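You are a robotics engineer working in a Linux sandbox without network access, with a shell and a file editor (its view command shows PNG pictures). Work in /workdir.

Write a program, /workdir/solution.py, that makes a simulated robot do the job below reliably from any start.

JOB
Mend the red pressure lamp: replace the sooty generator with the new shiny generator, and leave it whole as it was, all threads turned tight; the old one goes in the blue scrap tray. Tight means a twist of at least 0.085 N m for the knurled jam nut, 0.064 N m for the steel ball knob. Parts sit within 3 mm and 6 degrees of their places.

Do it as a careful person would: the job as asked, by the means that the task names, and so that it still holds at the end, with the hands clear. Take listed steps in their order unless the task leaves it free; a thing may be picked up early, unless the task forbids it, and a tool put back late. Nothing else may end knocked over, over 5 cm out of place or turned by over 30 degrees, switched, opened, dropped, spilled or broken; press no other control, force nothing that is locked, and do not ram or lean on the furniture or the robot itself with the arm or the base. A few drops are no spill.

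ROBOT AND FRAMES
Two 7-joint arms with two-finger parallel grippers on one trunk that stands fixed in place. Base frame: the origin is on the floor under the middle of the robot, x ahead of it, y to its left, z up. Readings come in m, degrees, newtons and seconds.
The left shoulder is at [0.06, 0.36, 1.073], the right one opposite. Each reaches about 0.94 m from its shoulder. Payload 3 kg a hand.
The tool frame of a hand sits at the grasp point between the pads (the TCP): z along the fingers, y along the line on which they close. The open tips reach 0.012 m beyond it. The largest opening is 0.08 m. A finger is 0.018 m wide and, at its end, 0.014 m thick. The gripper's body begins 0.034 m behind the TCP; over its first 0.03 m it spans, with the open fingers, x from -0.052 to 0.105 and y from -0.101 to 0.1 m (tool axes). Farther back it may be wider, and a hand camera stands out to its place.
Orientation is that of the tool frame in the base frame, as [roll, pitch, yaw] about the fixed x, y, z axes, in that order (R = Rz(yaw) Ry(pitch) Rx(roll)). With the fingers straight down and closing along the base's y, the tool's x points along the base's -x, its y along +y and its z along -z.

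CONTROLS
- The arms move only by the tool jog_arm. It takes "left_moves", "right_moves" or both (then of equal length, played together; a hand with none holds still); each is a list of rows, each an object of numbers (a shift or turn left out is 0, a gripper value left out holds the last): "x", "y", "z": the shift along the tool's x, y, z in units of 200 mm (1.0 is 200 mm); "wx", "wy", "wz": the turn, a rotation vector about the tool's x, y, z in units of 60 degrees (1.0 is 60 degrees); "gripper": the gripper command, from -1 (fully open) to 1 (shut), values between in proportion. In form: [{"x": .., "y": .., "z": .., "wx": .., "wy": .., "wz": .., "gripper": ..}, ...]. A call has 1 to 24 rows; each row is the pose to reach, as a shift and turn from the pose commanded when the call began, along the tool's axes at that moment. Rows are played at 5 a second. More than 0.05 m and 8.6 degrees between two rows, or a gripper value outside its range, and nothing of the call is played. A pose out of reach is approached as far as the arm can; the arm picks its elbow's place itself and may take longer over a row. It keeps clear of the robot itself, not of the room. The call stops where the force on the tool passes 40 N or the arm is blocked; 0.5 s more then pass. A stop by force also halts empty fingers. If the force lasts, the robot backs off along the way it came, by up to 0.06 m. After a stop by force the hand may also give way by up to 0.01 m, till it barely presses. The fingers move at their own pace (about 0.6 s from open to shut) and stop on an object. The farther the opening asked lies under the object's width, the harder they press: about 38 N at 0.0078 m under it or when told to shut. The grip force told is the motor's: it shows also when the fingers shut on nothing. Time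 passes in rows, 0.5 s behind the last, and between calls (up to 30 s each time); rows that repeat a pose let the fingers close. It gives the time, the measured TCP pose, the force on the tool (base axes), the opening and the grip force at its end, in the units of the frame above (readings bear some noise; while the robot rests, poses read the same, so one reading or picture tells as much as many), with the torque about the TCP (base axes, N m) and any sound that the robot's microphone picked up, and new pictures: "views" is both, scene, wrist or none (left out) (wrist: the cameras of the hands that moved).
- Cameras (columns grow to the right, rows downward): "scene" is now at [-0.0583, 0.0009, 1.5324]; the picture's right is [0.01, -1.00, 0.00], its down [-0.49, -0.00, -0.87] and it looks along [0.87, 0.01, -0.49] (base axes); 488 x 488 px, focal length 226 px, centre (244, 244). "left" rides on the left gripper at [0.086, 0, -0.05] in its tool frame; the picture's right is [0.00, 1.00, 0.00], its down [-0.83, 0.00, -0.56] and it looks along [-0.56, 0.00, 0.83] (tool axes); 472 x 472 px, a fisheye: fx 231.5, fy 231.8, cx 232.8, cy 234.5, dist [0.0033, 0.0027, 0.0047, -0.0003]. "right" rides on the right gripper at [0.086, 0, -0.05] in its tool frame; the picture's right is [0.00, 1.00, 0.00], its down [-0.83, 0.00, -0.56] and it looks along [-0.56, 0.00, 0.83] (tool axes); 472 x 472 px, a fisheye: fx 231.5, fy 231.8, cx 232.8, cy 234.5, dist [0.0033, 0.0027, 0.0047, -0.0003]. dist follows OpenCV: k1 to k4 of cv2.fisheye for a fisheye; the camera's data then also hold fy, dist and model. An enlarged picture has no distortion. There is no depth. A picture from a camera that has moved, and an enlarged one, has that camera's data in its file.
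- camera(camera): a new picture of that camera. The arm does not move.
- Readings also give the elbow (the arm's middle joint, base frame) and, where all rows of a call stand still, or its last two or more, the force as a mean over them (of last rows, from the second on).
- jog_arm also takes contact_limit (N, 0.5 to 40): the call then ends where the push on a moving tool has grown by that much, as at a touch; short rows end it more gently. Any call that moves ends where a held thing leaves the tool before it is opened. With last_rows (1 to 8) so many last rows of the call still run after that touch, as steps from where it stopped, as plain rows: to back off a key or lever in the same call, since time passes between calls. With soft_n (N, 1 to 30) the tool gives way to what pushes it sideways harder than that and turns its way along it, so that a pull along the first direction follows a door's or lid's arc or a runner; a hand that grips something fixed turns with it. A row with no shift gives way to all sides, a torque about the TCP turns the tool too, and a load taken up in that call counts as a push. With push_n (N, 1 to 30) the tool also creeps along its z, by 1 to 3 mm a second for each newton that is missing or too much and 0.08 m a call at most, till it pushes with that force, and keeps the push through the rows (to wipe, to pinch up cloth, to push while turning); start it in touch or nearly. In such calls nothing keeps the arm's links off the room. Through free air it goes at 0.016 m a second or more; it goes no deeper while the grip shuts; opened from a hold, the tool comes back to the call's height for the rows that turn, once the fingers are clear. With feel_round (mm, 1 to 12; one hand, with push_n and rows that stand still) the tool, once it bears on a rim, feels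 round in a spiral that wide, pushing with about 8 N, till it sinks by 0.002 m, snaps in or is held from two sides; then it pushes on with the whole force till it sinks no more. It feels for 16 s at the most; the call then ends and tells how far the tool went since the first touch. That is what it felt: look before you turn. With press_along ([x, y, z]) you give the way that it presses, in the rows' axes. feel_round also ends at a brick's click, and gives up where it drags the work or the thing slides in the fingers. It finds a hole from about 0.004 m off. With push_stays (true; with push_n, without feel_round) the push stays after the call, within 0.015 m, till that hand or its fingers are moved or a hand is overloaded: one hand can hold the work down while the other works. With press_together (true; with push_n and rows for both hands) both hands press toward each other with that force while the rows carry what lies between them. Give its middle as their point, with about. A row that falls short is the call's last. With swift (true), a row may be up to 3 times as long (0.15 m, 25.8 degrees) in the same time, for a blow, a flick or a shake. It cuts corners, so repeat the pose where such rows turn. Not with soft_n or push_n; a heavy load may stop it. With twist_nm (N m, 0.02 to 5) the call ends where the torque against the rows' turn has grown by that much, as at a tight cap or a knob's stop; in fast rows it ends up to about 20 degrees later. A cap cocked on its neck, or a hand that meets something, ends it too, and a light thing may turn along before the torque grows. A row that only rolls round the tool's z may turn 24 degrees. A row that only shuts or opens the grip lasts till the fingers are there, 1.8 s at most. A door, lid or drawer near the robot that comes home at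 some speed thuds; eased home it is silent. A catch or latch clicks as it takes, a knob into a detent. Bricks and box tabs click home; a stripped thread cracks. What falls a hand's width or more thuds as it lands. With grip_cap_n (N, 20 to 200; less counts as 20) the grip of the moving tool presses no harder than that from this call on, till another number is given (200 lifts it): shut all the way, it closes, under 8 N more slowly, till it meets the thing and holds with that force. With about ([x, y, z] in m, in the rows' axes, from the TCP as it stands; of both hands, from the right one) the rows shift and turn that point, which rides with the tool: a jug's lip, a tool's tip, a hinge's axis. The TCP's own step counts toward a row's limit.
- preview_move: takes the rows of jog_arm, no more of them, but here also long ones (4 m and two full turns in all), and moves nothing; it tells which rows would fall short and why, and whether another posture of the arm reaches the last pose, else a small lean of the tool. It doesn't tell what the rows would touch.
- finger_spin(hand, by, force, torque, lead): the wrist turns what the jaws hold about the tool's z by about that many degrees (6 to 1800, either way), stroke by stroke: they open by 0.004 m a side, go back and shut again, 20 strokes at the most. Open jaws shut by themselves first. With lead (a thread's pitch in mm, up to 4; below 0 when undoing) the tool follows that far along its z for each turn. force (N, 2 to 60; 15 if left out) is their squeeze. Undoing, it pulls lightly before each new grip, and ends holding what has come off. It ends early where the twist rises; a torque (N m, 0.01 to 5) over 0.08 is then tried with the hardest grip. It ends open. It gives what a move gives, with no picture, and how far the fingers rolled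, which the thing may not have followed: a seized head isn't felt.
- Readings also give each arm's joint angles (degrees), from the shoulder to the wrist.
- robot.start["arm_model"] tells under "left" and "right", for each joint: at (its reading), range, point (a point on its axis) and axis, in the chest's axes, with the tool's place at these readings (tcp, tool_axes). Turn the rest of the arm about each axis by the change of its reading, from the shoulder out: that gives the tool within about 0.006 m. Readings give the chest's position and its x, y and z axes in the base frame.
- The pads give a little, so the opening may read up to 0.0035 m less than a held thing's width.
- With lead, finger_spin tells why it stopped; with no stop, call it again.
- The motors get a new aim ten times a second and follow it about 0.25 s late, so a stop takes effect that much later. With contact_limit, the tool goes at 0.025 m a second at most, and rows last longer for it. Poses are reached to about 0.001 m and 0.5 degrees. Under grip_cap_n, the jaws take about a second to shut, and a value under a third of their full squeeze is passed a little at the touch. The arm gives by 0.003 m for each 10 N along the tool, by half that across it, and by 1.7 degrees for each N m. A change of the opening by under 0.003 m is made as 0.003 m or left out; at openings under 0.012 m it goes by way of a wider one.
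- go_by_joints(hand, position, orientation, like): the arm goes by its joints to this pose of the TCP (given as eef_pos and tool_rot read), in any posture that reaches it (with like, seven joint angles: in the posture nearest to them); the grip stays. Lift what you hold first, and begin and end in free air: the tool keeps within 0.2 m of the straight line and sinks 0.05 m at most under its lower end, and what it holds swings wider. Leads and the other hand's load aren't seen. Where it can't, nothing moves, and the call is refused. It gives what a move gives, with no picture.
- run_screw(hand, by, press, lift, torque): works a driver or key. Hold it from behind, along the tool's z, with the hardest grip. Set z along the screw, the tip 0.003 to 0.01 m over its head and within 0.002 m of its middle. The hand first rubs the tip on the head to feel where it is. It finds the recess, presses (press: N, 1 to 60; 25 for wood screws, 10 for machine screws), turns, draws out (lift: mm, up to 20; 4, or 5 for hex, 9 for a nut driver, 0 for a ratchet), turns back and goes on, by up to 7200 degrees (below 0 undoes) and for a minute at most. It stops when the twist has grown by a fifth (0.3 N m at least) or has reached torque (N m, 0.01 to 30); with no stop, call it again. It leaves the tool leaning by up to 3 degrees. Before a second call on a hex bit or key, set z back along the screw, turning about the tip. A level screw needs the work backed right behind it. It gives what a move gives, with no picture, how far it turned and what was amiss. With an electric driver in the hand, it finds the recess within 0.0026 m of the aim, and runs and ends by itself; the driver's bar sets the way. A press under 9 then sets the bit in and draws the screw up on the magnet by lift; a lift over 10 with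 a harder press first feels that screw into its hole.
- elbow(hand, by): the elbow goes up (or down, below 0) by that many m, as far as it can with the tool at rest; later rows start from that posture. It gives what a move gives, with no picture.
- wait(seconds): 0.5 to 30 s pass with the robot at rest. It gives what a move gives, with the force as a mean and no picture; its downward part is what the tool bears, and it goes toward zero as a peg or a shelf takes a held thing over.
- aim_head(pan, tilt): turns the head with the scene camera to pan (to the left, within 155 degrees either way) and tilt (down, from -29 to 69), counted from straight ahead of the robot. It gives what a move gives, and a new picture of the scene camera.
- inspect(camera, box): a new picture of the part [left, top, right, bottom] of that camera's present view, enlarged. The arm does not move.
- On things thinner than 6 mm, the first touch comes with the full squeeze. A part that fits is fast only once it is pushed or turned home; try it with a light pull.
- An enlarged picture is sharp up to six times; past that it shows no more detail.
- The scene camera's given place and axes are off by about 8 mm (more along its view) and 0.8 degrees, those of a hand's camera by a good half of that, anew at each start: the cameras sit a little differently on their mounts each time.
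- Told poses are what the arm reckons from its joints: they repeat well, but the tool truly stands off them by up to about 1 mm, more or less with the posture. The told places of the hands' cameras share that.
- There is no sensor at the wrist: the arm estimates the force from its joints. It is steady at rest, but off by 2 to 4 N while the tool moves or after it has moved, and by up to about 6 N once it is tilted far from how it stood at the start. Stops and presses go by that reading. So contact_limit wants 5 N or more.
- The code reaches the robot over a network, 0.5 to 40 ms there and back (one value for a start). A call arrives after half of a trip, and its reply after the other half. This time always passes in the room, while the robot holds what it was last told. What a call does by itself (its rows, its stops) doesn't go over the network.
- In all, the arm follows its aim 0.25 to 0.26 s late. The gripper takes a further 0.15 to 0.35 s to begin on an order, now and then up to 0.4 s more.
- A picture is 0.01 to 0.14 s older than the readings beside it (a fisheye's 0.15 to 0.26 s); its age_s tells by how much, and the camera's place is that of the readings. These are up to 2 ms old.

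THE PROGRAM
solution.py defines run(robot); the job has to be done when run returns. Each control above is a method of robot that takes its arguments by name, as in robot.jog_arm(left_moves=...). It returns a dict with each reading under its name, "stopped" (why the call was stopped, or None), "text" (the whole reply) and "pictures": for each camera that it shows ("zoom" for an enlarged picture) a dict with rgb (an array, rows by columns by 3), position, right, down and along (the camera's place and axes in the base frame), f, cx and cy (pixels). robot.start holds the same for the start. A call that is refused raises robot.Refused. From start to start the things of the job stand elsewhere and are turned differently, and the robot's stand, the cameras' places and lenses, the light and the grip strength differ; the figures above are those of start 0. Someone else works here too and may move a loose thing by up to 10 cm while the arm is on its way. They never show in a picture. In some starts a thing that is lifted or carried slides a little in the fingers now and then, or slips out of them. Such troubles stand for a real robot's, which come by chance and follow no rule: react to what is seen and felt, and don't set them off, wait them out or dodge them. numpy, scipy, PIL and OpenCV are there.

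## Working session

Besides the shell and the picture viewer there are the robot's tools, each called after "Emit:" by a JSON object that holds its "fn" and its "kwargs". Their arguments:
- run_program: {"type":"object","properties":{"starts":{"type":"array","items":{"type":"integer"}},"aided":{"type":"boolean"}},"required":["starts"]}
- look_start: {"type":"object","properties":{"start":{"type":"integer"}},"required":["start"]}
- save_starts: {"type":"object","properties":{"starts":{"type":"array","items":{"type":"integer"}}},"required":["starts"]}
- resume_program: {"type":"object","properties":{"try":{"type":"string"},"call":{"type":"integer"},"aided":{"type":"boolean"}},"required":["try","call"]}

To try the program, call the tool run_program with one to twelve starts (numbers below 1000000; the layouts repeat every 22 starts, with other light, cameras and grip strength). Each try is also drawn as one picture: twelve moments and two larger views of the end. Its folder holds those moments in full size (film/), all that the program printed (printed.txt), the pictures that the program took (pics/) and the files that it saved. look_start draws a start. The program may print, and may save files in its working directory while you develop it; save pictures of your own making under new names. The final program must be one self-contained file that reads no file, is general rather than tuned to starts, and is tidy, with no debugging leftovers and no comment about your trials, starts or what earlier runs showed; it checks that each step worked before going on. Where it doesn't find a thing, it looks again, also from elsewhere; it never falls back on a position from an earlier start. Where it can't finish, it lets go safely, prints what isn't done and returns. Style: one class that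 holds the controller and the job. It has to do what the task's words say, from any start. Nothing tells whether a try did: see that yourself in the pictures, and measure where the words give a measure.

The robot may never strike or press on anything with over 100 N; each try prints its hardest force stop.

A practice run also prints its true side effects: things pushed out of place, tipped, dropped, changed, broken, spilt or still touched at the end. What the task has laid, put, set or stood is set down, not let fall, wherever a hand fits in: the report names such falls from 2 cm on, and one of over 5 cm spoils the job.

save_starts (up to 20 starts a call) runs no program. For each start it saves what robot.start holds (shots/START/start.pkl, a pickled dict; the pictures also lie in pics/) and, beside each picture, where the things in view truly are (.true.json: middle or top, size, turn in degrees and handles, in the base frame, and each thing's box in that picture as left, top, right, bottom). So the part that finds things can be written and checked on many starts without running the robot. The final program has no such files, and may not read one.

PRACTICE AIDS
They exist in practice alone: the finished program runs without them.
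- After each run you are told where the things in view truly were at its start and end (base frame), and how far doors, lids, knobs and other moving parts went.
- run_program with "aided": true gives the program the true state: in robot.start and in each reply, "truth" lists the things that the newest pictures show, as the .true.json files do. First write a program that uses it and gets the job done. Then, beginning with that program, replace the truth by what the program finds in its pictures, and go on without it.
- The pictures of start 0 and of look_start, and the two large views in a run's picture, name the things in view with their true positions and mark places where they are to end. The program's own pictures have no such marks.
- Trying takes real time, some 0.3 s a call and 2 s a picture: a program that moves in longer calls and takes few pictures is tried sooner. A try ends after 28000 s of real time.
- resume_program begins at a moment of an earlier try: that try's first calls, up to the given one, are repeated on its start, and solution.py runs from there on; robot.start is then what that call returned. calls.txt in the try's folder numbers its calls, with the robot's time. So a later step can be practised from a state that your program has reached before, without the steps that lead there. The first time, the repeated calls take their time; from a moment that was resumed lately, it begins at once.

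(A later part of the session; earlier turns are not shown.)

```bash
cd /workdir; sed -n 1,420p dev/final.py
```

```text
"""Mends the red pressure lamp: takes it apart, swaps the generator and puts it together again.

The left hand handles the parts and finds them by fitting wire models to its camera's pictures.
The right hand holds the lamp down and scraps the sooty generator.
Lengths are in metres and angles in degrees, unless a comment says otherwise.
"""
from contextlib import suppress
from functools import cache
from types import SimpleNamespace

import cv2
import numpy as np
from scipy.linalg import block_diag
from scipy.spatial.distance import cdist
from scipy.spatial.transform import Rotation

UP = np.array([0., 0., 1.])

# ---------------------------------------------------------------- the robot

SHOULDERS = {'left': np.array([.06, .36, 1.073]), 'right': np.array([.06, -.36, 1.073])}
WRIST_BACK, WRIST_ASIDE, ARM_LENGTH = .207, .088, .7135
CAMERA_PLACE = np.array([.086, 0, -.05])
CAMERA_AXES = np.array([[0, 1, 0], [-.82687, 0, -.5624], [-.5624, 0, .82687]])
# Convex pieces of a finger, by their end faces in mm: half width, inner and outer side, place along the tool.
FINGER = [[(9, 0, 14, 11), (9, 0, 15, -9)], [(10, 8, 16, -9), (11, 16, 28, -25), (11, 10, 28, -36)]]
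# Boxes in mm (x, y and z range in the tool frame): palm, camera, cable box and wrist.
HAND = [(-22, 22, -102, 102, -50, -34), (-32, 32, -102, 102, -104, -50), (65, 115, -25, 25, -105, -45),
        (-56, -30, -30, 30, -90, -50), (-48, 48, -48, 48, -260, -104)]
# The forearm's end in mm (toward the elbow, sideways, along the tool), from the wrist.
FOREARM = (33, 160, -60, 130, -55, 55)

# ---------------------------------------------------------------- the lamp and its repair board


def wall(radius, low, high):
    return radius, 0, 0, low, 0, 0, high


def model(least, size, middle, rings=(), rods=(), solids=(), tint=(0, np.inf)):
    """A wire model in mm: rings (radius, z), rods (radius, two ends), upright cylinders that hide what is behind.

    least is the support at which it counts as seen, size and middle (a height) frame its picture,
    and tint bounds the ratio of blue to red in its colour.
    """
    return dict(least=least, size=size / 1000, middle=middle / 1000, tint=tint, turn=np.eye(3), yaw=0,
                rings=np.reshape(rings, (-1, 2)) / 1000, rods=np.reshape(rods, (-1, 7)) / 1000,
                solids=np.reshape(solids, (-1, 5)) / 1000)


GREY, BRASS_OR_RED = (.6, np.inf), (0, .44)
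MODELS = {
    'board': model(.3, 600, 0, rods=[(0, x, y, 0, x, y + 140, 0) for x in (-110, 110) for y in (-280, -140, 0, 140)]
                   + [(0, -110, y, 0, 110, y, 0) for y in (-280, 280)], solids=[(0, 0, 70, 0, 260)]),
    'block': model(.6, 70, 14, rings=[(6.3, 14)]),
    'gallery': model(.4, 160, 120, rings=[(51.5, 120.9), (49.7, 114.5), (59.7, 113.8), (36.7, 115.7)]),
    'stub': model(.45, 70, 126, rings=[(6.1, 125.6), (3.2, 126.7)]),
    'stud': model(.4, 70, 265, rings=[(2, 271)], rods=[wall(3, 260, 269)]),
    'knob': model(.38, 80, 12, rings=[(8.8, 21.9), (12.1, 6), (8.4, .5), (3, 0)], rods=[wall(12.25, 6, 18)],
                  solids=[(0, 0, 12.1, 6, 19), (0, 0, 8.4, 0, 21.9)], tint=GREY),
    'hood': model(.5, 170, 25, rings=[(65.45, 8.9), (29, 48.4)], solids=[(0, 0, 29, 46, 48.4)], tint=BRASS_OR_RED),
    'globe': model(.5, 150, 75, rings=[(46.5, 99), (48.75, 99.6), (46.6, 1.5), (48.85, 1.8)]),
    'burner': model(.35, 140, 100, rings=[(2, 158), (3, 144.4), (3, 99.3)],
                    rods=[wall(3, 104, 156), (0, -32, -7.8, 97, -6, -7.8, 97), (0, -32, 7.8, 97, -6, 7.8, 97)]
                    + [(0, x, -y, z, x, y, z) for x, y, z in ((8, 5.5, 98), (-35, 2, 89.5), (-3, 1, 144.4))]
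                    + [(3.8, 0, 9 * side, 94.2, 0, 20 * side, 94.2) for side in (-1, 1)]
                    + [(12.1, 0, y, 56, 0, y, 68) for y in (-25.4, 24.7)], solids=[(0, 0, 3, 99, 157)]),
    'cup': model(.4, 80, 8, rings=[(12.7, 12.7), (11.9, 13.1), (3.65, 12.2), (5.05, 12.2), (12.8, 1.3), (3.65, 0)],
                 rods=[wall(12.85, 2, 12)], solids=[(0, 0, 12.7, 0, 12.2)], tint=GREY),
    'nut': model(.45, 80, 20, rings=[(9.4, 29.8), (3.65, 29.8), (10.4, 1.5), (9.4, 0), (6.3, 0)],
                 rods=[wall(10.3, 2, 28)], solids=[(0, 0, 9.4, 0, 29.8), (0, 0, 10.3, 0, 28.5)], tint=BRASS_OR_RED),
    'new generator': model(.4, 100, 45, rings=[(5, 11.8), (5, 10.3), (2.8, .8), (1.15, 82)],
                           rods=[wall(2.95, 14, 74)], solids=[(0, 0, 2.8, 0, 76), (0, 0, 5, 10, 11.8)],
                           tint=BRASS_OR_RED),
}
MODELS['old generator'] = dict(MODELS['new generator'], tint=GREY)


def part(base, seat, grip, width, opening, force, hover, columns, proud=0., beside=0., doubt=1.):
    """How a part sits on the lamp and how it is handled.

    Fitted, its foot is seat over the board, in line with base; it rests proud of that till screwed or pushed home.
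    It is gripped at grip over its foot and beside its axis; hover above that, the hand stops to look.
    columns are cylinders (radius, height) that contain it.
    It counts as tipped if that makes its picture's support better by doubt.
    """
    return SimpleNamespace(base=base, seat=seat, grip=grip, width=width, opening=opening, force=force, hover=hover,
                           columns=columns, radius=columns[0][0], proud=proud, beside=beside, doubt=doubt)


PARTS = {
    'knob': part('stud', .260, .015, .0243, .040, 25, .035, [(.0123, .0225)], proud=.006),
    'hood': part('stud', .206, .044, .0574, .080, 25, .045, [(.066, .020), (.048, .034), (.030, .053)], doubt=.05),
    'globe': part('gallery', .113, .098, .0040, .012, 30, .060, [(.049, .100)], beside=.0475, doubt=.04),
    'burner': part('gallery', .113, .131, .0055, .020, 200, .045, [(.040, .100), (.004, .158)], proud=.0013, doubt=.11),
    'cup': part('stub', .146, .020, .0255, .037, 20, .055, [(.0128, .013)]),
    'nut': part('stub', .116, .023, .0203, .031, 30, .070, [(.0104, .030)], proud=.0055),
    'old generator': part('stub', .116, .056, .0050, .022, 30, .040, [(.0045, .012), (.003, .082)]),
    'new generator': part('stub', .116, .061, .0053, .022, 30, .040, [(.0045, .012), (.003, .082)], doubt=.035),
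}
STUB_RADIUS, DECK, THREAD_PITCH = .027, .115, .001
BOARD_HALF, BOARD_THICK = (.11, .28), .012
TRAY_SIDES, TRAY_RIM = (.09, .125), .018
# Where parts wait: on the board, in its frame, or on the lamp's deck, in the lamp's frame.
BLOCK = (.055, .16, 0)
BOARD_PLACES = {'knob': (-.088, .105, 0), 'hood': (-.047, .22, 0), 'new generator': (-.06, -.135, .004)}
DECK_PLACES = {'cup': (.028, 0, DECK), 'nut': (.005, -.032, DECK)}
# Upright tubes (x, y, height, outer radius, inner radius or -1 if solid) that contain the fixed things:
# the fount, gallery, rim, socket, stub and valve wheel, and the board's block, holder, peg and cleats.
LAMP_BODY = [(0, 0, .066, .072, -1), (0, 0, .112, .061, -1), (0, 0, .119, .052, .05), (0, 0, .124, .008, -1),
             (-.027, 0, .127, .006, -1), (-.07, 0, .1, .018, -1)]
FIXTURES = [(.055, .16, .014, .018, -1), (-.06, -.135, .014, .018, -1), (-.06, .135, .014, .005, -1),
            (-.04, -.069, .008, .014, -1), (-.04, .069, .008, .014, -1), (.08, 0, .008, .014, -1)]

# ---------------------------------------------------------------- ways of working

# Hand poses (yaw, tilt, place from the hood's foot) from which the camera's mount is measured.
CALIBRATION_POSES = [(70, 0, (0, 0, .125)), (0, 20, (0, 0, .12)), (0, 0, (-.02, 0, .115)), (-90, 0, (0, 0, .11)),
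                     (-180, -45, (-.05, 0, .13)), (-120, -45, (-.03, -.03, .14)), (-150, -20, (-.06, -.03, .17))]
# Hand poses (yaw, tilt, shift) from which to look for a thing that isn't where it was.
VANTAGES = [(-150, -30, (-.09, -.03, 0)), (-100, -30, (-.02, -.12, 0)), (-75, 0, (0, -.02, 0)), (0, 0, (0, 0, 0))]
# A held part may be as it was, have slid or have tipped: by how much it has then sunk, and the spread round that.
SLIDES = [(0, [.002, .002, .001]), (.009, [.002, .002, .014]), (.005, [.002, .002, .01, 0, 8])]
# The burner hangs by a thin stud, so it can also twist and lean across the pads.
BURNER_SLIDES = [(0, [.002, .002, .001, 0, 0, 5]), (.009, [.002, .002, .014, 0, 0, 5]),
                 (.006, [.014, .002, .014, 0, 14, 20])]
# Sideways shifts to try when a part doesn't go in.
NUDGES = np.array([(0, 0, 0), (0, 0, 0), (1, 0, 0), (-1, 0, 0), (0, 1, 0), (0, -1, 0)]) * .0015
LOOKOUT, RIGHT_REST = 1.3, np.array([.5, -.3, 1.15])
STROKE = 72
# The share of the tray's floor that is covered, at the least, when the generator lies in it.
COVERED = .02
# The yaws at which the left hand can grip a stray part, and the least gap that it then keeps from other things.
YAWS, MARGIN = range(-195, 80, 15), .003

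# ---------------------------------------------------------------- geometry


def rotations(vectors):
    return Rotation.from_rotvec(vectors, degrees=True).as_matrix()


def rotation_vector(matrix):
    return Rotation.from_matrix(matrix).as_rotvec(degrees=True)


def toward(angle):
    return rotations(angle * UP)[:, 0]


def bearing(vector):
    return np.degrees(np.arctan2(vector[1], vector[0]))


def wrap(angle):
    return (angle + 180) % 360 - 180


def level(point, z):
    return np.array([point[0], point[1], z])


def apart(a, b):
    return np.hypot(a[0] - b[0], a[1] - b[1])


def attitude(yaw, tilt):
    """The tool's axes: fingers down and swung by tilt toward yaw, with the camera on the other side."""
    return rotations(yaw * UP) @ rotations([0, -tilt, 0]) @ np.diag([-1., 1, -1])


def in_reach(hand, tcp, tool):
    wrist = tool.T @ (tcp - SHOULDERS[hand]) - WRIST_BACK * UP
    return np.hypot(np.hypot(wrist[0], wrist[1]) - WRIST_ASIDE, wrist[2]) <= ARM_LENGTH


def leaned(hand, tcp, tool):
    """The tool's axes, leaned outward no more than the arm needs to reach tcp."""
    axis = np.cross(tcp - SHOULDERS[hand], UP)
    leans = rotations(np.outer(np.arange(0, 50, .25), axis / np.linalg.norm(axis))) @ tool
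    return next((axes for axes in leans if in_reach(hand, tcp, axes)), leans[-1])


def gap(points, tubes):
    """The least distance of some points from upright tubes; below zero if one lies inside."""
    aside = cdist(points[:, :2], tubes[:, :2])
    return np.maximum(np.maximum(aside - tubes[:, 3], tubes[:, 4] - aside), points[:, 2:] - tubes[:, 2]).min(initial=1)


def jog_row(shift, turn):
    return dict(zip(('x', 'y', 'z', 'wx', 'wy', 'wz'), map(float, [*shift / .2, *turn / 60])))


@cache
def box_points(box):
    sides = np.reshape(box, (3, 2))
    lines = [np.linspace(low, high, int(abs(high - low) / 8) + 2) for low, high in sides]
    points = np.stack(np.meshgrid(*lines), -1).reshape(-1, 3)
    return points[(points[..., None] == sides).any((1, 2))] / 1000


def arm_points(hand, tcp, tool, opening):
    """Points all over the hand and the end of its forearm."""
    fingers = [(-10, 10, side * round(opening * 500), side * (round(opening * 500) + thick), *span)
               for side in (-1, 1) for thick, span in ((15, (-9, 12)), (28, (-34, -14)))]
    wrist = tcp - WRIST_BACK * tool[:, 2]
    elbow = SHOULDERS[hand] + .2 * toward(bearing(tcp - SHOULDERS[hand])) + .26 * UP
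    aside = np.cross(elbow - wrist, tool[:, 2])
    aside /= np.linalg.norm(aside)
    return np.vstack([tcp + box_points(box) @ tool.T for box in HAND + fingers]
                     + [wrist + box_points(FOREARM) @ np.array([np.cross(tool[:, 2], aside), aside, tool[:, 2]])])


# ---------------------------------------------------------------- vision
# A mount is the camera's shift and turn from its told place on the hand.
# A state is a model's place and its turn about its middle, followed by a mount: twelve numbers.
# A spread tells how far each of these is free, with place and turn along axes that are swung by the model's yaw.


def sample(image, pixels):
    return cv2.remap(image, pixels.astype(np.float32), None, cv2.INTER_LINEAR)


def camera(view, mount):
    eye = view['tcp'] + (CAMERA_PLACE + mount[..., :3]) @ view['tool'].T
    return eye, CAMERA_AXES @ np.swapaxes(view['tool'] @ rotations(mount[..., 3:]), -1, -2)


def rays(view, mount, pixels):
    """The camera's place and the directions, one unit deep, in which it sees the pixels."""
    eye, axes = camera(view, mount)
    return eye, np.insert((pixels - view['centre']) / view['f'], 2, 1, axis=-1) @ axes


def project(view, mount, points):
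    eye, axes = camera(view, mount)
    seen = (points - eye) @ axes.T
    return np.clip(seen[:, :2] / np.maximum(seen[:, 2:], .005) * view['f'] + view['centre'], -9e3, 9e3).astype(np.int32)


def leave_out(view, mount, pieces):
    """Takes what some convex pieces, given by their corners, cover out of the picture's mask."""
    for piece in pieces:
        cv2.fillConvexPoly(view['free'], cv2.convexHull(project(view, mount, piece)), 0)


def tinted(view, shape):
    """Where the picture has a model's colour."""
    rgb = cv2.GaussianBlur(view['rgb'].astype(np.float32), (0, 0), 1.) + 4
    return (shape['tint'][0] * rgb[..., 0] < rgb[..., 2]) & (rgb[..., 2] < shape['tint'][1] * rgb[..., 0])


def make_view(picture, tcp, opening, mount):
    """An enlarged picture with its edge directions and a mask that leaves out the hand."""
    told = np.array([picture[axis] for axis in ('right', 'down', 'along')])
    image = cv2.GaussianBlur(np.log(picture['rgb'].astype(np.float32) + 25), (0, 0), 1.)
    dx, dy = (cv2.Sobel(image, cv2.CV_32F, *order, scale=.125) for order in ((1, 0), (0, 1)))
    xx, xy, yy = (dx * dx).sum(2), (dx * dy).sum(2), (dy * dy).sum(2)
    view = dict(tcp=tcp, tool=Rotation.from_matrix(told.T @ CAMERA_AXES).as_matrix(), image=image,
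                rgb=picture['rgb'], edges=np.dstack([xx - yy, 2 * xy]) / (xx + yy + .03 ** 2)[..., None],
                free=np.ones(image.shape[:2], np.float32), f=picture['f'], centre=(picture['cx'], picture['cy']))
    pieces = [[(sx * x, sy * (opening * 500 + y), z) for x, *ys, z in piece for y in ys for sx in (-1, 1)]
              for piece in FINGER for sy in (-1, 1)]
    pieces.append([(x, y, z) for x, z in ((22, -33), (32, -70)) for y in (-60, 60)])
    leave_out(view, mount, [np.array(piece) / 1000 @ view['tool'].T + tcp for piece in pieces])
    return dict(view, free=cv2.erode(view['free'], np.ones((5, 5))))


def outline(shape, eyes):
    """Points on a model's edges, their directions and whether they show, for each eye in the model's frame."""
    points, tangents = [], []
    for radius, z in shape['rings']:
        count = int(np.clip(radius * 2000, 14, 56))
        angles = np.arctan2(eyes[:, 1:2], eyes[:, :1]) + (np.arange(count) + .5) * 2 * np.pi / count
        points.append(np.dstack([radius * np.cos(angles), radius * np.sin(angles), np.full_like(angles, z)]))
        tangents.append(np.dstack([-np.sin(angles), np.cos(angles), np.zeros_like(angles)]))
    for rod in shape['rods']:
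        radius, first, last = rod[0], rod[1:4], rod[4:]
        length = np.linalg.norm(last - first)
        line, axis = np.linspace(first, last, int(np.clip(length * 400, 4, 14))), (last - first) / length
        beside = np.cross(axis, eyes - first)
        distance = np.linalg.norm(beside, axis=1, keepdims=True) + 1e-9
        near = np.minimum(radius / distance, 1)
        for side in (-1, 1) if radius else (1,):
            rim = near * np.cross(beside, axis) + side * np.sqrt(1 - near ** 2) * beside
            points.append(line + (radius / distance * rim)[:, None])
            tangents.append(np.broadcast_to(axis, points[-1].shape))
    points, tangents = np.concatenate(points, 1), np.concatenate(tangents, 1)
    shows, sight = np.ones(points.shape[:2], bool), eyes[:, None] - points
    for x, y, radius, low, high in shape['solids']:
        start, way = points[..., :2] - (x, y), sight[..., :2]
        ends = [(z - points[..., 2]) / (sight[..., 2] + 1e-9) for z in (low + .0003, high - .0003)]
        first, last = np.clip(np.minimum(*ends), 0, 1), np.clip(np.maximum(*ends), 0, 1)
        nearest = np.clip(-(start * way).sum(2) / ((way ** 2).sum(2) + 1e-12), first, last)
        shows &= (last <= first) | (np.linalg.norm(start + nearest[..., None] * way, axis=2) > radius - .0003)
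    return points, tangents, shows


def turned(shape, states):
    return rotations(states[..., 3:6]) @ shape['turn']


def freedoms(shape, spread):
    """The changes of state that a spread allows, one for each number that it leaves free."""
    swing = rotations(-shape['yaw'] * UP)
    return (spread[:, None] * block_diag(swing, swing, np.eye(6)))[spread > 0]


def drawn(view, shape, states):
    """For each state the pixels of a model's edges, their normals, their weights and whether they face the camera."""
    eyes, axes = camera(view, states[:, 6:])
    turn, middle = turned(shape, states), shape['middle'] * UP
    eyes = np.einsum('bji,bj->bi', turn, eyes - states[:, :3] - shape['turn'] @ middle) + middle
    axes = np.swapaxes(axes @ turn, 1, 2)
    points, tangents, shows = outline(shape, eyes)
    points, tangents = (points - eyes[:, None]) @ axes, tangents @ axes
    flat = points[..., :2] / np.maximum(points[..., 2:], .005)
    along = tangents[..., :2] - flat * tangents[..., 2:]
    normals = along[..., ::-1] * (1, -1) / (np.linalg.norm(along, axis=2, keepdims=True) + 1e-9)
    pixels = flat * view['f'] + view['centre']
    return pixels, normals, shows * sample(view['free'], pixels), shows


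def support(view, shape, states, blur=0.):
    """How well the picture's edges follow the model in each state: about 0 by chance, 1 at the very best."""
    edges = cv2.GaussianBlur(view['edges'], (0, 0), blur) if blur else view['edges']
    scores = []
    for some in np.array_split(states, len(states) // 2000 + 1):
        pixels, normals, weights, shows = drawn(view, shape, some)
        seen, x, y = sample(edges, pixels), normals[..., 0], normals[..., 1]
        match = seen[..., 0] * (x * x - y * y) + seen[..., 1] * 2 * x * y
        scores.append((match * weights).sum(1) / np.maximum(weights.sum(1), .4 * shows.sum(1) + 1))
    return np.concatenate(scores)


def nearest_edges(view, pixels, normals, reach):
    """For each point the way along its normal to the likeliest edge, and how clear that edge is."""
    steps = np.arange(-2 * reach - 2, 2 * reach + 2.1, .5)
    across = pixels[:, None] + normals[:, None] * steps[:, None]
    slope = np.linalg.norm(np.gradient(sample(view['image'], across), axis=1), axis=2) * 2
    before, peak, after = slope[:, :-2], slope[:, 1:-1], slope[:, 2:]
    clear = (peak > before) * (peak >= after) * peak ** 2 / (peak ** 2 + .03 ** 2)
    best = (clear * np.sqrt(peak) * np.exp(-.5 * (steps[1:-1] / reach) ** 2)).argmax(1)
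    before, peak, after, clear = (values[np.arange(len(best)), best] for values in (before, peak, after, clear))
    return steps[best + 1] + .25 * (before - after) / np.minimum(before - 2 * peak + after, -1e-9), clear


def refine(views, shape, state, guess, spread, reaches):
    """Robust least squares that draws the model's edges onto those of the pictures."""
    units = freedoms(shape, spread)
    for reach in reaches:
        slopes, gaps, weights = [], [], []
        for view in views:
            pixels, normals, weight, _ = drawn(view, shape, np.vstack([state, state + units * 1e-3]))
            gap, clear = nearest_edges(view, pixels[0], normals[0], reach)
            slopes.append(((pixels[1:] - pixels[0]) * normals[0]).sum(2).T * 1e3)
            gaps.append(gap)
            weights.append(weight[0] * clear)
        slopes, gaps, weights = np.vstack(slopes), np.concatenate(gaps), np.concatenate(weights)
        step, to_guess = np.zeros(len(units)), units @ (guess - state) / (units ** 2).sum(1)
        for scale in (reach, reach / 2, reach / 2):
            weighted = slopes.T * .3 * weights / (1 + ((gaps - slopes @ step) / scale) ** 2) ** 2
            step = np.linalg.solve(weighted @ slopes + 4 * np.eye(len(units)), weighted @ gaps + 4 * to_guess)
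        state = state + step @ units
    return state


def locate(view, shape, foot, spread, mount, budget=12000, keep=8, by_tint=False):
    """The likeliest fits of a model near foot, best first. spread bounds its place and then its turn.

    budget bounds the number of states tried; by_tint leaves out those whose middle has the wrong colour.
    """
    guess = np.r_[foot, 0, 0, 0, mount]
    spread = np.pad(np.array(spread, float), (0, 12 - len(spread)))
    units = freedoms(shape, spread)
    pixels, normals, _, shows = drawn(view, shape, np.vstack([guess, guess + units * 1e-3]))
    travel = np.sqrt(((((pixels[1:] - pixels[0]) * normals[0]).sum(2) * 1e3)[:, shows[0]] ** 2).mean(1))
    pitch = 2.
    while np.prod(2 * np.round(travel / pitch) + 1) > budget:
        pitch *= 1.05
    counts = np.round(travel / pitch).astype(int)
    cells = np.indices(2 * counts + 1).reshape(len(units), -1).T - counts
    states = guess + cells / np.maximum(counts, 1) @ units
    scores, fits, tried = np.full(len(states), -1.), [], np.ones(len(states), bool)
    if by_tint:
        fitting = np.pad(cv2.dilate(tinted(view, shape) * view['free'], np.ones((5, 5))), (0, 1))
        middles = project(view, mount, states[:, :3] + shape['turn'][:, 2] * shape['middle'])
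        x, y = np.clip(middles, -1, np.array(fitting.shape[::-1]) - 1).T
        tried = fitting[y, x] > 0
    if tried.any():
        scores[tried] = support(view, shape, states[tried], pitch / 2)
    while len(fits) < keep and scores.max() > -1:
        best = scores.argmax()
        scores[np.abs(cells - cells[best]).max(1) <= 2] = -1
        state = refine([view], shape, states[best], guess, spread, (pitch + 1, 2.5, 2, 1.5, 1.5))
        turn, middle = turned(shape, state), state[:3] + shape['turn'][:, 2] * shape['middle']
        fits.append(SimpleNamespace(foot=middle - turn[:, 2] * shape['middle'], middle=middle, turn=turn,
                                    support=support(view, shape, state[None])[0]))
    return sorted(fits, key=lambda fit: -fit.support)


def has_tint(view, shape, fit, mount):
    """Whether the picture has the model's colour inside its outline."""
    pixels, _, weights, _ = drawn(view, dict(shape, turn=fit.turn), np.r_[fit.foot, 0, 0, 0, mount][None])
    rim = pixels[weights > .5].astype(np.int32)
    if len(rim) < 5:
        return False
    inside = cv2.fillConvexPoly(np.zeros(view['free'].shape, np.uint8), cv2.convexHull(rim), 1) * view['free'] > 0
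    return tinted(view, shape)[inside].sum() > inside.sum() / 2


def colour_mask(view, channel, ratio):
    """Where one colour channel outweighs both others by that ratio."""
    rgb = cv2.GaussianBlur(view['rgb'].astype(np.float32), (0, 0), 1.) + 8
    return ((rgb[..., channel] > ratio * np.delete(rgb, channel, 2).max(2)) * view['free'] > 0).astype(np.uint8)


def red_patches(view, mount):
    """The camera's place and the ways to the largest red patches, each as long as if the patch were the hood."""
    red = cv2.morphologyEx(colour_mask(view, 0, 1.7), cv2.MORPH_CLOSE, np.ones((5, 5)))
```

```bash
cd /workdir; sed -n 420,850p dev/final.py
```

```text
    red = cv2.morphologyEx(colour_mask(view, 0, 1.7), cv2.MORPH_CLOSE, np.ones((5, 5)))
    cv2.drawContours(red, cv2.findContours(red, cv2.RETR_EXTERNAL, cv2.CHAIN_APPROX_SIMPLE)[0], -1, 1, cv2.FILLED)
    inside = cv2.distanceTransform(red, cv2.DIST_L2, 5)
    for _ in range(3):
        _, radius, _, middle = cv2.minMaxLoc(inside)
        if radius > view['f'] / 40:
            cv2.circle(inside, middle, int(radius * 1.5), 0, cv2.FILLED)
            eye, ray = rays(view, mount, np.array(middle))
            yield eye, ray * MODELS['hood']['rings'][0, 0] * view['f'] / radius


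def find_hood(views, mount):
    """The foot of the red hood, tried at the red patches of some pictures, or None."""
    fits = [locate(view, MODELS['hood'], eye + way * share - .015 * UP, [.03] * 3, mount, 5000)[0]
            for view in views for eye, way in red_patches(view, mount) for share in (.6, .7, .8, .9, 1.)]
    best = max(fits, key=lambda fit: fit.support, default=None)
    return best.foot if best and best.support > MODELS['hood']['least'] + .1 else None


def find_tray(view, z):
    """The blue tray whose rim is at height z: its middle, its direction and the covered share of its floor."""
    blue, trays = colour_mask(view, 2, 1.25), []
    patches = cv2.morphologyEx(blue, cv2.MORPH_CLOSE, np.ones((25, 25)))
    for contour in cv2.findContours(patches, cv2.RETR_EXTERNAL, cv2.CHAIN_APPROX_SIMPLE)[0]:
        eye, ways = rays(view, np.zeros(6), contour[:, 0])
        if ways[:, 2].max() < -.2:
            corners = eye + ways * (z - eye[2]) / ways[:, 2:]
            middle, sides, angle = cv2.minAreaRect(corners[:, :2].astype(np.float32))
            inside = cv2.drawContours(np.zeros_like(blue), [contour], -1, 1, cv2.FILLED)
            inside = cv2.distanceTransform(inside, cv2.DIST_L2, 5)
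            floor = (inside >= .35 * inside.max()) * view['free'] > 0
            trays.append(SimpleNamespace(misfit=np.abs(np.sort(sides) - TRAY_SIDES).max(), middle=level(middle, z),
                                         yaw=angle + 90 * (sides[1] > sides[0]),
                                         covered=(floor > blue).sum() / max(floor.sum(), 1)))
    best = min(trays, key=lambda tray: tray.misfit, default=None)
    return best if best and best.misfit < .025 else None


class Mender:
    """The controller and the job. A step that goes wrong raises RuntimeError and is then tried again."""

    def __init__(self, robot):
        self.robot, self.now, self.at_rest = robot, robot.start, False
        self.lenses = robot.start.get('pictures')
        self.aims = {hand: (self.heading(hand), 0) for hand in SHOULDERS}
        self.held = dict.fromkeys(SHOULDERS)
        self.mount = np.zeros(6)
        self.board, self.board_yaw, self.burner_yaw = None, 0., 0.
        self.places, self.tray = {}, None
        # Parts that have slipped from the hand or out of sight since they were last gripped.
        self.lost = set()

    # ------------------------------------------------------------ the arms

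    def call(self, control, **arguments):
        reply = getattr(self.robot, control)(**arguments)
        self.at_rest = control in ('wait', 'inspect')
        if 'left_eef_pos' in reply:
            self.now = reply
        return reply

    def tcp(self, hand='left'):
        return np.array(self.now[hand + '_eef_pos'])

    def tool(self, hand='left'):
        return Rotation.from_euler('xyz', self.now[hand + '_tool_rot'], degrees=True).as_matrix()

    def heading(self, hand, near=0.):
        """The hand's yaw, counted so that it lies within half a turn of near."""
        return near + wrap(bearing(self.tool(hand)[:, 1]) - 90 - near)

    def jog(self, rows, hand='left', **limits):
        """Plays rows. Returns False if a contact or twist limit ended them."""
        stop = self.call('jog_arm', **{hand + '_moves': rows}, **limits)['stopped']
        unasked = stop and 'as much as' not in stop and 'amount asked' not in stop
        if unasked:
            self.call('wait', seconds=1.5)
        self.check_hold(hand)
        if unasked:
            raise RuntimeError(stop)
        return not stop

    def move(self, to, yaw=None, tilt=None, hand='left', step=.04, turn=8., opening=None, **limits):
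        """Moves the TCP straight to a point. Returns False if a limit stopped it on the way."""
        last_yaw, last_tilt = self.aims[hand]
        yaw, tilt = last_yaw if yaw is None else yaw, last_tilt if tilt is None else tilt
        while True:
            start, axes, last_yaw = self.tcp(hand), self.tool(hand), self.heading(hand, last_yaw)
            swing = yaw - last_yaw
            tip = rotation_vector(rotations(-swing * UP) @ attitude(yaw, tilt) @ axes.T)
            count = int(max(np.linalg.norm(to - start) / step, np.hypot(swing, np.linalg.norm(tip)) / turn))
            while True:
                count += 1
                shares = np.arange(1, min(count, 24) + 1) / count
                shifts = np.outer(shares, to - start)
                tools = [leaned(hand, start + shift, rotations(share * swing * UP) @ rotations(share * tip) @ axes)
                         for share, shift in zip(shares, shifts)]
                if all(np.linalg.norm(rotation_vector(a.T @ b)) < 8.5 for a, b in zip([axes] + tools, tools)):
                    break
            rows = [jog_row(axes.T @ shift, rotation_vector(axes.T @ tool)) for shift, tool in zip(shifts, tools)]
            if opening is not None:
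                rows[0]['gripper'] = 1 - opening / .04
            try:
                arrived = self.jog(rows, hand, **limits)
            finally:
                last_yaw = self.heading(hand, last_yaw + swing * shares[-1] / 2)
                self.aims[hand] = last_yaw, tilt
            if not arrived or count <= 24:
                self.aims[hand] = yaw, tilt
                if arrived and np.linalg.norm(self.tcp(hand) - to) > .015:
                    raise RuntimeError(f'the {hand} hand falls short of its aim')
                return arrived

    def rise(self, by, hand='left', **options):
        return self.move(self.tcp(hand) + by * UP, hand=hand, **options)

    def grip(self, opening, hand='left', force=200):
        self.jog([{'gripper': 1 - opening / .04}], hand, grip_cap_n=force)

    def travel(self, to, yaw, tilt=0, opening=None):
        """Takes the empty left hand to a point: up, over everything and down, unless it is nearly there."""
        if apart(self.tcp(), to) > .01 or abs(yaw - self.aims['left'][0]) > 10 or tilt != self.aims['left'][1]:
            height = max(self.top() + .04, self.board[2] + .29, to[2])
            if self.tcp()[2] < height - .005:
                self.move(level(self.tcp(), height))
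            self.move(level(to, height), yaw, tilt, opening=opening)
        self.move(to, yaw, tilt, opening=opening)

    def rest_left(self):
        """Takes the left hand aside, and brings its elbow back over the forearm if it has wandered."""
        self.travel(self.on_board(-.14, .13, .36), -60)
        joints = list(self.now['left_joint angles'])
        if abs(joints[2] - 8) > 12:
            joints[0], joints[2] = joints[0] + joints[2] - 8, 8
            with suppress(self.robot.Refused):
                self.call('go_by_joints', hand='left', position=self.now['left_eef_pos'],
                          orientation=self.now['left_tool_rot'], like=joints)

    def rest_right(self):
        """Draws the right hand back along its fingers and takes it aside."""
        if np.linalg.norm(self.tcp('right') - RIGHT_REST) > .02:
            self.rise(.015, 'right')
            self.move(self.tcp('right') - .1 * self.tool('right')[:, 2], hand='right')
            self.move(level(self.tcp('right'), max(self.tcp('right')[2], self.board[2] + .18)), hand='right')
            self.move(RIGHT_REST, 40, 30, 'right')

    # ------------------------------------------------------------ where things are

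    def on_board(self, *place):
        return self.board + rotations(self.board_yaw * UP) @ place

    def lamp_yaw(self):
        return bearing(self.places['gallery'] - self.places['stub'])

    def on_lamp(self, *place):
        return self.places['gallery'] + rotations(self.lamp_yaw() * UP) @ place

    def seat(self, name):
        return self.places[PARTS[name].base] + PARTS[name].seat * UP

    def mouth(self, name):
        """Where a part comes to rest on the lamp before it is screwed or pushed home."""
        return self.seat(name) + PARTS[name].proud * UP

    def parking(self, name):
        if name in DECK_PLACES:
            return self.on_lamp(*DECK_PLACES[name])
        if name in BOARD_PLACES:
            return self.on_board(*BOARD_PLACES[name])
        return self.places['block'] + (.003 if name == 'burner' else 0) * UP

    def upright(self):
        """The axes of a standing part. All but the burner are round, so they share its yaw."""
        return rotations(self.burner_yaw * UP)

    def is_near(self, name, place, within=.012):
        return np.linalg.norm(self.places[name] - place) < within

    def is_astray(self, name):
        within = max(.012, PARTS[name].radius / 2)
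        return not any(self.is_near(name, place(name), within) for place in (self.seat, self.parking))

    def ground(self, point):
        """The point of the board, or of the table round it, that lies under a point."""
        off = np.abs((point - self.board) @ rotations(self.board_yaw * UP))[:2] > BOARD_HALF
        return level(point, self.board[2] - BOARD_THICK * off.any())

    def tubes(self, without=None):
        """Upright tubes (middle of the top, outer and inner radius) that contain all that stands on the board."""
        away = [without] + [held.name for held in self.held.values() if held]
        tubes = [(*self.on_lamp(*tube[:3]), *tube[3:]) for tube in LAMP_BODY]
        tubes += [(*self.on_board(*tube[:3]), *tube[3:]) for tube in FIXTURES]
        tubes += [(*foot + height * UP, radius, -1) for name, foot in self.places.items()
                  if name in PARTS and name not in away for radius, height in PARTS[name].columns]
        if self.tray and without:
            rim = [(x / 10 * TRAY_SIDES[1], y / 8 * TRAY_SIDES[0], 0) for x in range(-5, 6) for y in range(-4, 5)
                   if abs(x) == 5 or abs(y) == 4]
            tubes += [(*self.tray.middle + rotations(self.tray.yaw * UP) @ point, .003, -1) for point in rim]
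        return np.array(tubes)

    def top(self):
        return self.tubes()[:, 2].max()

    def room(self, hand, tcp, tool, opening, without=None):
        """The least gap between the hand in that pose and other things, unknown ones beyond the board included."""
        points, tubes = arm_points(hand, tcp, tool, opening), self.tubes(without)
        x, y, z = ((points - self.board) @ rotations(self.board_yaw * UP)).T
        beyond = np.maximum(np.minimum(.17 - x, .3 - y), np.maximum(z - .28, -BOARD_HALF[0] - x)).min()
        return min(beyond, gap(points[points[:, 2] < tubes[:, 2].max() + .012], tubes), .012)

    # ------------------------------------------------------------ looking

    def look(self, point, size, hand='left'):
        """An enlarged picture that shows about that size round a point."""
        if not self.at_rest:
            self.call('wait', seconds=.5)
        lens, mount = self.lenses[hand], self.mount * (hand == 'left')
        eye, axes = camera(dict(tcp=self.tcp(hand), tool=self.tool(hand)), mount)
        ray = axes @ (point - eye)
        aside = np.hypot(ray[0], ray[1]) + 1e-9
        half = np.clip(lens['f'] * np.arctan2(size / 2, np.linalg.norm(ray)), 40, 160)
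        middle = (lens['cx'], lens['cy']) + lens['f'] * np.arctan2(aside, ray[2]) * ray[:2] / aside
        middle = np.clip(middle, 20 + half, len(lens['rgb']) - 20 - half)
        reply = self.call('inspect', camera=hand, box=[int(edge) for edge in (*(middle - half), *(middle + half))])
        return make_view(reply['pictures']['zoom'], self.tcp(hand), self.now[hand + '_opening'], mount)

    def sight(self, name, foot, spread, hidden=()):
        """Looks for a thing that stands near a point. Returns the picture and the fits, best first.

        What some hidden tubes cover is left out of the picture.
        """
        shape, wide = dict(MODELS[name], turn=self.upright()), spread > .02
        view = self.look(foot + shape['middle'] * UP, shape['size'] + 2 * max(spread - .015, 0))
        ring = np.array([toward(angle) for angle in range(0, 360, 15)])
        leave_out(view, self.mount, [np.vstack([level(tube, z) + tube[3] * ring for z in (foot[2], tube[2])])
                                     for tube in hidden if tube[2] > foot[2] + .005])
        return view, locate(view, shape, foot, [spread, spread, 0, 0, 0, 40 * (name == 'burner')], self.mount,
                            80000 if wide else 12000, int(8 + 200 * spread), wide)

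    def perch(self, view, name):
        """The fit of a part that has come down askew on a rim, told as an upright one that is gripped alike."""
        fit = SimpleNamespace(foot=self.places[name] + .004 * UP, turn=self.upright())
        for spread in ([.018, .018, .008, 10, 10], [.004, .004, .004, 5, 5]):
            fit = locate(view, dict(MODELS[name], turn=fit.turn), fit.foot, spread, self.mount, 60000, 16)[0]
        fit.foot += PARTS[name].grip * (fit.turn[:, 2] - UP)
        fit.support -= PARTS[name].doubt
        return fit

    def accept(self, name, fits, margin):
        """Notes the best of some fits as a thing's place if its support is enough by a margin. Returns whether."""
        fit = max(fits, key=lambda fit: fit.support, default=None)
        if not fit or fit.support <= MODELS[name]['least'] + margin:
            return False
        shift = fit.foot - self.places[name]
        for moved in ('gallery', 'stub', 'stud') if name == 'gallery' else (name,):
            self.places[moved] = self.places[moved] + shift
        if name == 'burner':
            self.burner_yaw = bearing(fit.turn[:, 0])
        return True

    def find(self, name, spread=.008):
        """Looks for a thing where it should be, and notes its exact place. Returns whether it is there."""
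        view, fits = self.sight(name, self.places[name], spread)
        if name in self.lost and name in ('globe', 'hood'):
            fits.append(self.perch(view, name))
        return self.accept(name, fits, .05 * (name in self.lost))

    def search(self, name):
        """Looks for a part all over the board and the lamp's deck. Returns whether it is found."""
        self.lost.add(name)
        areas, found = [(self.on_board(0, y, 0), .13) for y in (-.22, 0, .22)], []
        if PARTS[name].base == 'stub':
            areas.append((self.on_lamp(0, 0, DECK), .045))
        # The globe and the burner stand one round the other; nothing else can be inside another thing.
        tubes = self.tubes(name)[:0 if name in ('globe', 'burner') else None]

        def plausible(foot, spread):
            view, fits = self.sight(name, foot, spread, tubes)
            return [fit for fit in fits
                    if gap(fit.middle[None], tubes) > 0 and has_tint(view, MODELS[name], fit, self.mount)]

        for middle, spread in areas:
            for guess in plausible(middle, spread)[:3]:
                found += plausible(guess.foot if middle[2] > self.board[2] else self.ground(guess.foot), .008)
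        return self.accept(name, found, .1)

    def spot(self, name):
        """Finds a thing: from here if it can be seen, else from other places."""
        if self.find(name):
            return
        for yaw, tilt, shift in VANTAGES:
            self.travel(level(self.places[name] + shift, max(self.top() + .05, self.board[2] + .3)), yaw, tilt)
            if self.find(name) or name in PARTS and self.search(name):
                return
        raise RuntimeError(f'the {name} is not seen standing anywhere')

    # ------------------------------------------------------------ taking a part

    def grip_point(self, name, yaw):
        return self.places[name] + PARTS[name].grip * UP + PARTS[name].beside * toward(yaw - 90)

    def clear_yaw(self, name, usual, tilt):
        """The yaw that leaves the left hand most room round a stray part, and is nearest to the usual one."""
        rooms = {}
        for yaw in YAWS:
            tcp, tool = self.grip_point(name, yaw), attitude(yaw, tilt)
            if in_reach('left', tcp, tool):
                rooms[yaw] = self.room('left', tcp, tool, PARTS[name].opening, name)
        if max(rooms.values(), default=0) < MARGIN:
            raise RuntimeError(f'the hand has no room round the {name}')
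        return max(rooms, key=lambda yaw: rooms[yaw] - 1e-5 * abs(yaw - usual))

    def take(self, name, usual_yaw, tilt=0):
        """Gets a part into the left hand: follows it if it has been moved, loosens it if it is fitted."""
        if self.held['left']:
            return
        if name in self.lost:
            self.spot(name)
        for _ in range(5):
            foot, yaw = self.places[name], self.clear_yaw(name, usual_yaw, tilt) if self.is_astray(name) else usual_yaw
            self.travel(self.grip_point(name, yaw) + PARTS[name].hover * UP, yaw, tilt, PARTS[name].opening)
            self.spot(name)
            if self.is_near(name, foot, .008):
                self.reach(name, yaw, tilt)
                loosen = {'knob': self.unscrew_knob, 'burner': self.pull_burner, 'nut': self.unscrew_nut}.get(name)
                return loosen() if loosen and self.is_near(name, self.seat(name)) else self.grasp(name)
        raise RuntimeError(f'the {name} does not stay in one place')

    def reach(self, name, yaw, tilt):
        """Lowers the open fingers round a part."""
        point = self.grip_point(name, yaw)
        self.travel(point + PARTS[name].hover * .7 * UP, yaw, tilt)
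        if not self.move(point, contact_limit=7) and not self.move(point, contact_limit=6):
            if self.tcp()[2] > point[2] + .006:
                raise RuntimeError(f'something is in the way of the {name}')
            point = self.tcp() + .001 * UP
        self.move(point)

    def grasp(self, name, hand='left'):
        """Shuts the fingers on a part, and notes its foot and its axes in the tool's frame."""
        self.grip(0, hand, PARTS[name].force)
        if abs(self.now[hand + '_opening'] - PARTS[name].width) > .003:
            raise RuntimeError(f'the {name} is not between the fingers')
        self.held[hand] = SimpleNamespace(name=name, foot=self.tool(hand).T @ (self.places[name] - self.tcp(hand)),
                                          turn=self.tool(hand).T @ self.upright())
        self.lost.discard(name)

    def check_hold(self, hand):
        """Raises if the hand has lost its part, after noting where that most likely is."""
        held = self.held[hand]
        if held and self.now[hand + '_opening'] < PARTS[held.name].width / 2:
            foot, self.held[hand] = self.held_foot(hand), None
            known = [self.mouth(held.name), self.parking(held.name)]
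            self.places[held.name] = next((place for place in known if apart(place, foot) < .015), self.ground(foot))
            self.lost.add(held.name)
            raise RuntimeError(f'the {held.name} slipped out of the fingers')

    # ------------------------------------------------------------ carrying and setting down

    def held_foot(self, hand='left'):
        return self.tcp(hand) + self.tool(hand) @ self.held[hand].foot

    def measure_hold(self):
        """Looks at how the part sits in the fingers, for it may have slid or tipped, and aims to hold it upright."""
        held, yaw = self.held['left'], self.aims['left'][0]
        part, shape, turn = PARTS[held.name], MODELS[held.name], self.tool() @ held.turn
        view = self.look(self.held_foot() + shape['middle'] * turn[:, 2], shape['size'])
        slides, pivot = (BURNER_SLIDES, shape['middle']) if held.name == 'burner' else (SLIDES, part.grip)
        shape = dict(shape, turn=turn, yaw=yaw, middle=pivot)
        same, slid, tipped = (locate(view, shape, self.held_foot() - drop * UP, spread, self.mount, 40000)[0]
                              for drop, spread in slides)
        fit = slid if slid.support > same.support + .06 else same
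        if tipped.support > max(same.support, slid.support) + part.doubt:
            fit = tipped
        if fit.support > shape['least']:
            held.foot, held.turn = self.tool().T @ (fit.foot - self.tcp()), self.tool().T @ fit.turn
            if fit is tipped:
                self.aims['left'] = yaw, bearing((-held.turn[2, 2], -held.turn[0, 2]))

    def carry(self, foot, yaw=None, tilt=None, **options):
        """Moves the held part's foot straight to a point."""
        yaw, tilt = (last if new is None else new for last, new in zip(self.aims['left'], (yaw, tilt)))
        tool = attitude(yaw, tilt)
        for _ in range(3):
            tcp = foot - tool @ self.held['left'].foot
            tool = leaned('left', tcp, attitude(yaw, tilt))
        return self.move(tcp, yaw, tilt, **options)

    def lift(self, height):
        """Draws the held part straight up, gently at first, till its foot is at that height."""
        foot = self.held_foot()
        if not self.carry(level(foot, min(foot[2] + .03, height)), step=.005, contact_limit=12):
            raise RuntimeError(f"the {self.held['left'].name} is caught")
        self.carry(level(foot, height), step=.015)
        self.measure_hold()
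        if self.held_foot()[2] < height - .003:
            self.carry(level(foot, height))

    def set_down(self, place, entry, landmark=None):
        """Lowers the held part till it rests at place(name). At entry above that, it is lined up by sight."""
        name = self.held['left'].name
        for nudge in NUDGES:
            self.carry(place(name) + entry * UP, contact_limit=8)
            self.measure_hold()
            if landmark:
                self.find(landmark)
            foot = place(name) + nudge
            self.carry(foot + entry * UP, contact_limit=10)
            self.carry(foot + min(.008, entry / 2) * UP, step=.004, contact_limit=6)
            rests = not self.carry(foot - .007 * UP, step=.002, contact_limit=5)
            if rests and self.held_foot()[2] > foot[2] + .0035:
                self.measure_hold()
            if rests and self.held_foot()[2] < foot[2] + .0035:
                self.places[name] = place(name)
                return
            self.carry(level(self.held_foot(), max(foot[2] + entry, self.held_foot()[2] + .005)), step=.01)
        raise RuntimeError(f'the {name} does not go into its place')

    def put(self, place, yaw, entry, landmark=None):
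        """Carries the held part over everything and sets it down."""
        height = self.top() + .02
        self.lift(height)
        self.carry(level(place(self.held['left'].name), height), yaw)
        self.set_down(place, entry, landmark)

    def open_fingers(self, hand='left'):
        held, self.held[hand] = self.held[hand], None
        self.grip(PARTS[held.name].opening, hand)
        return held.name

    def confirm(self, name, place):
```

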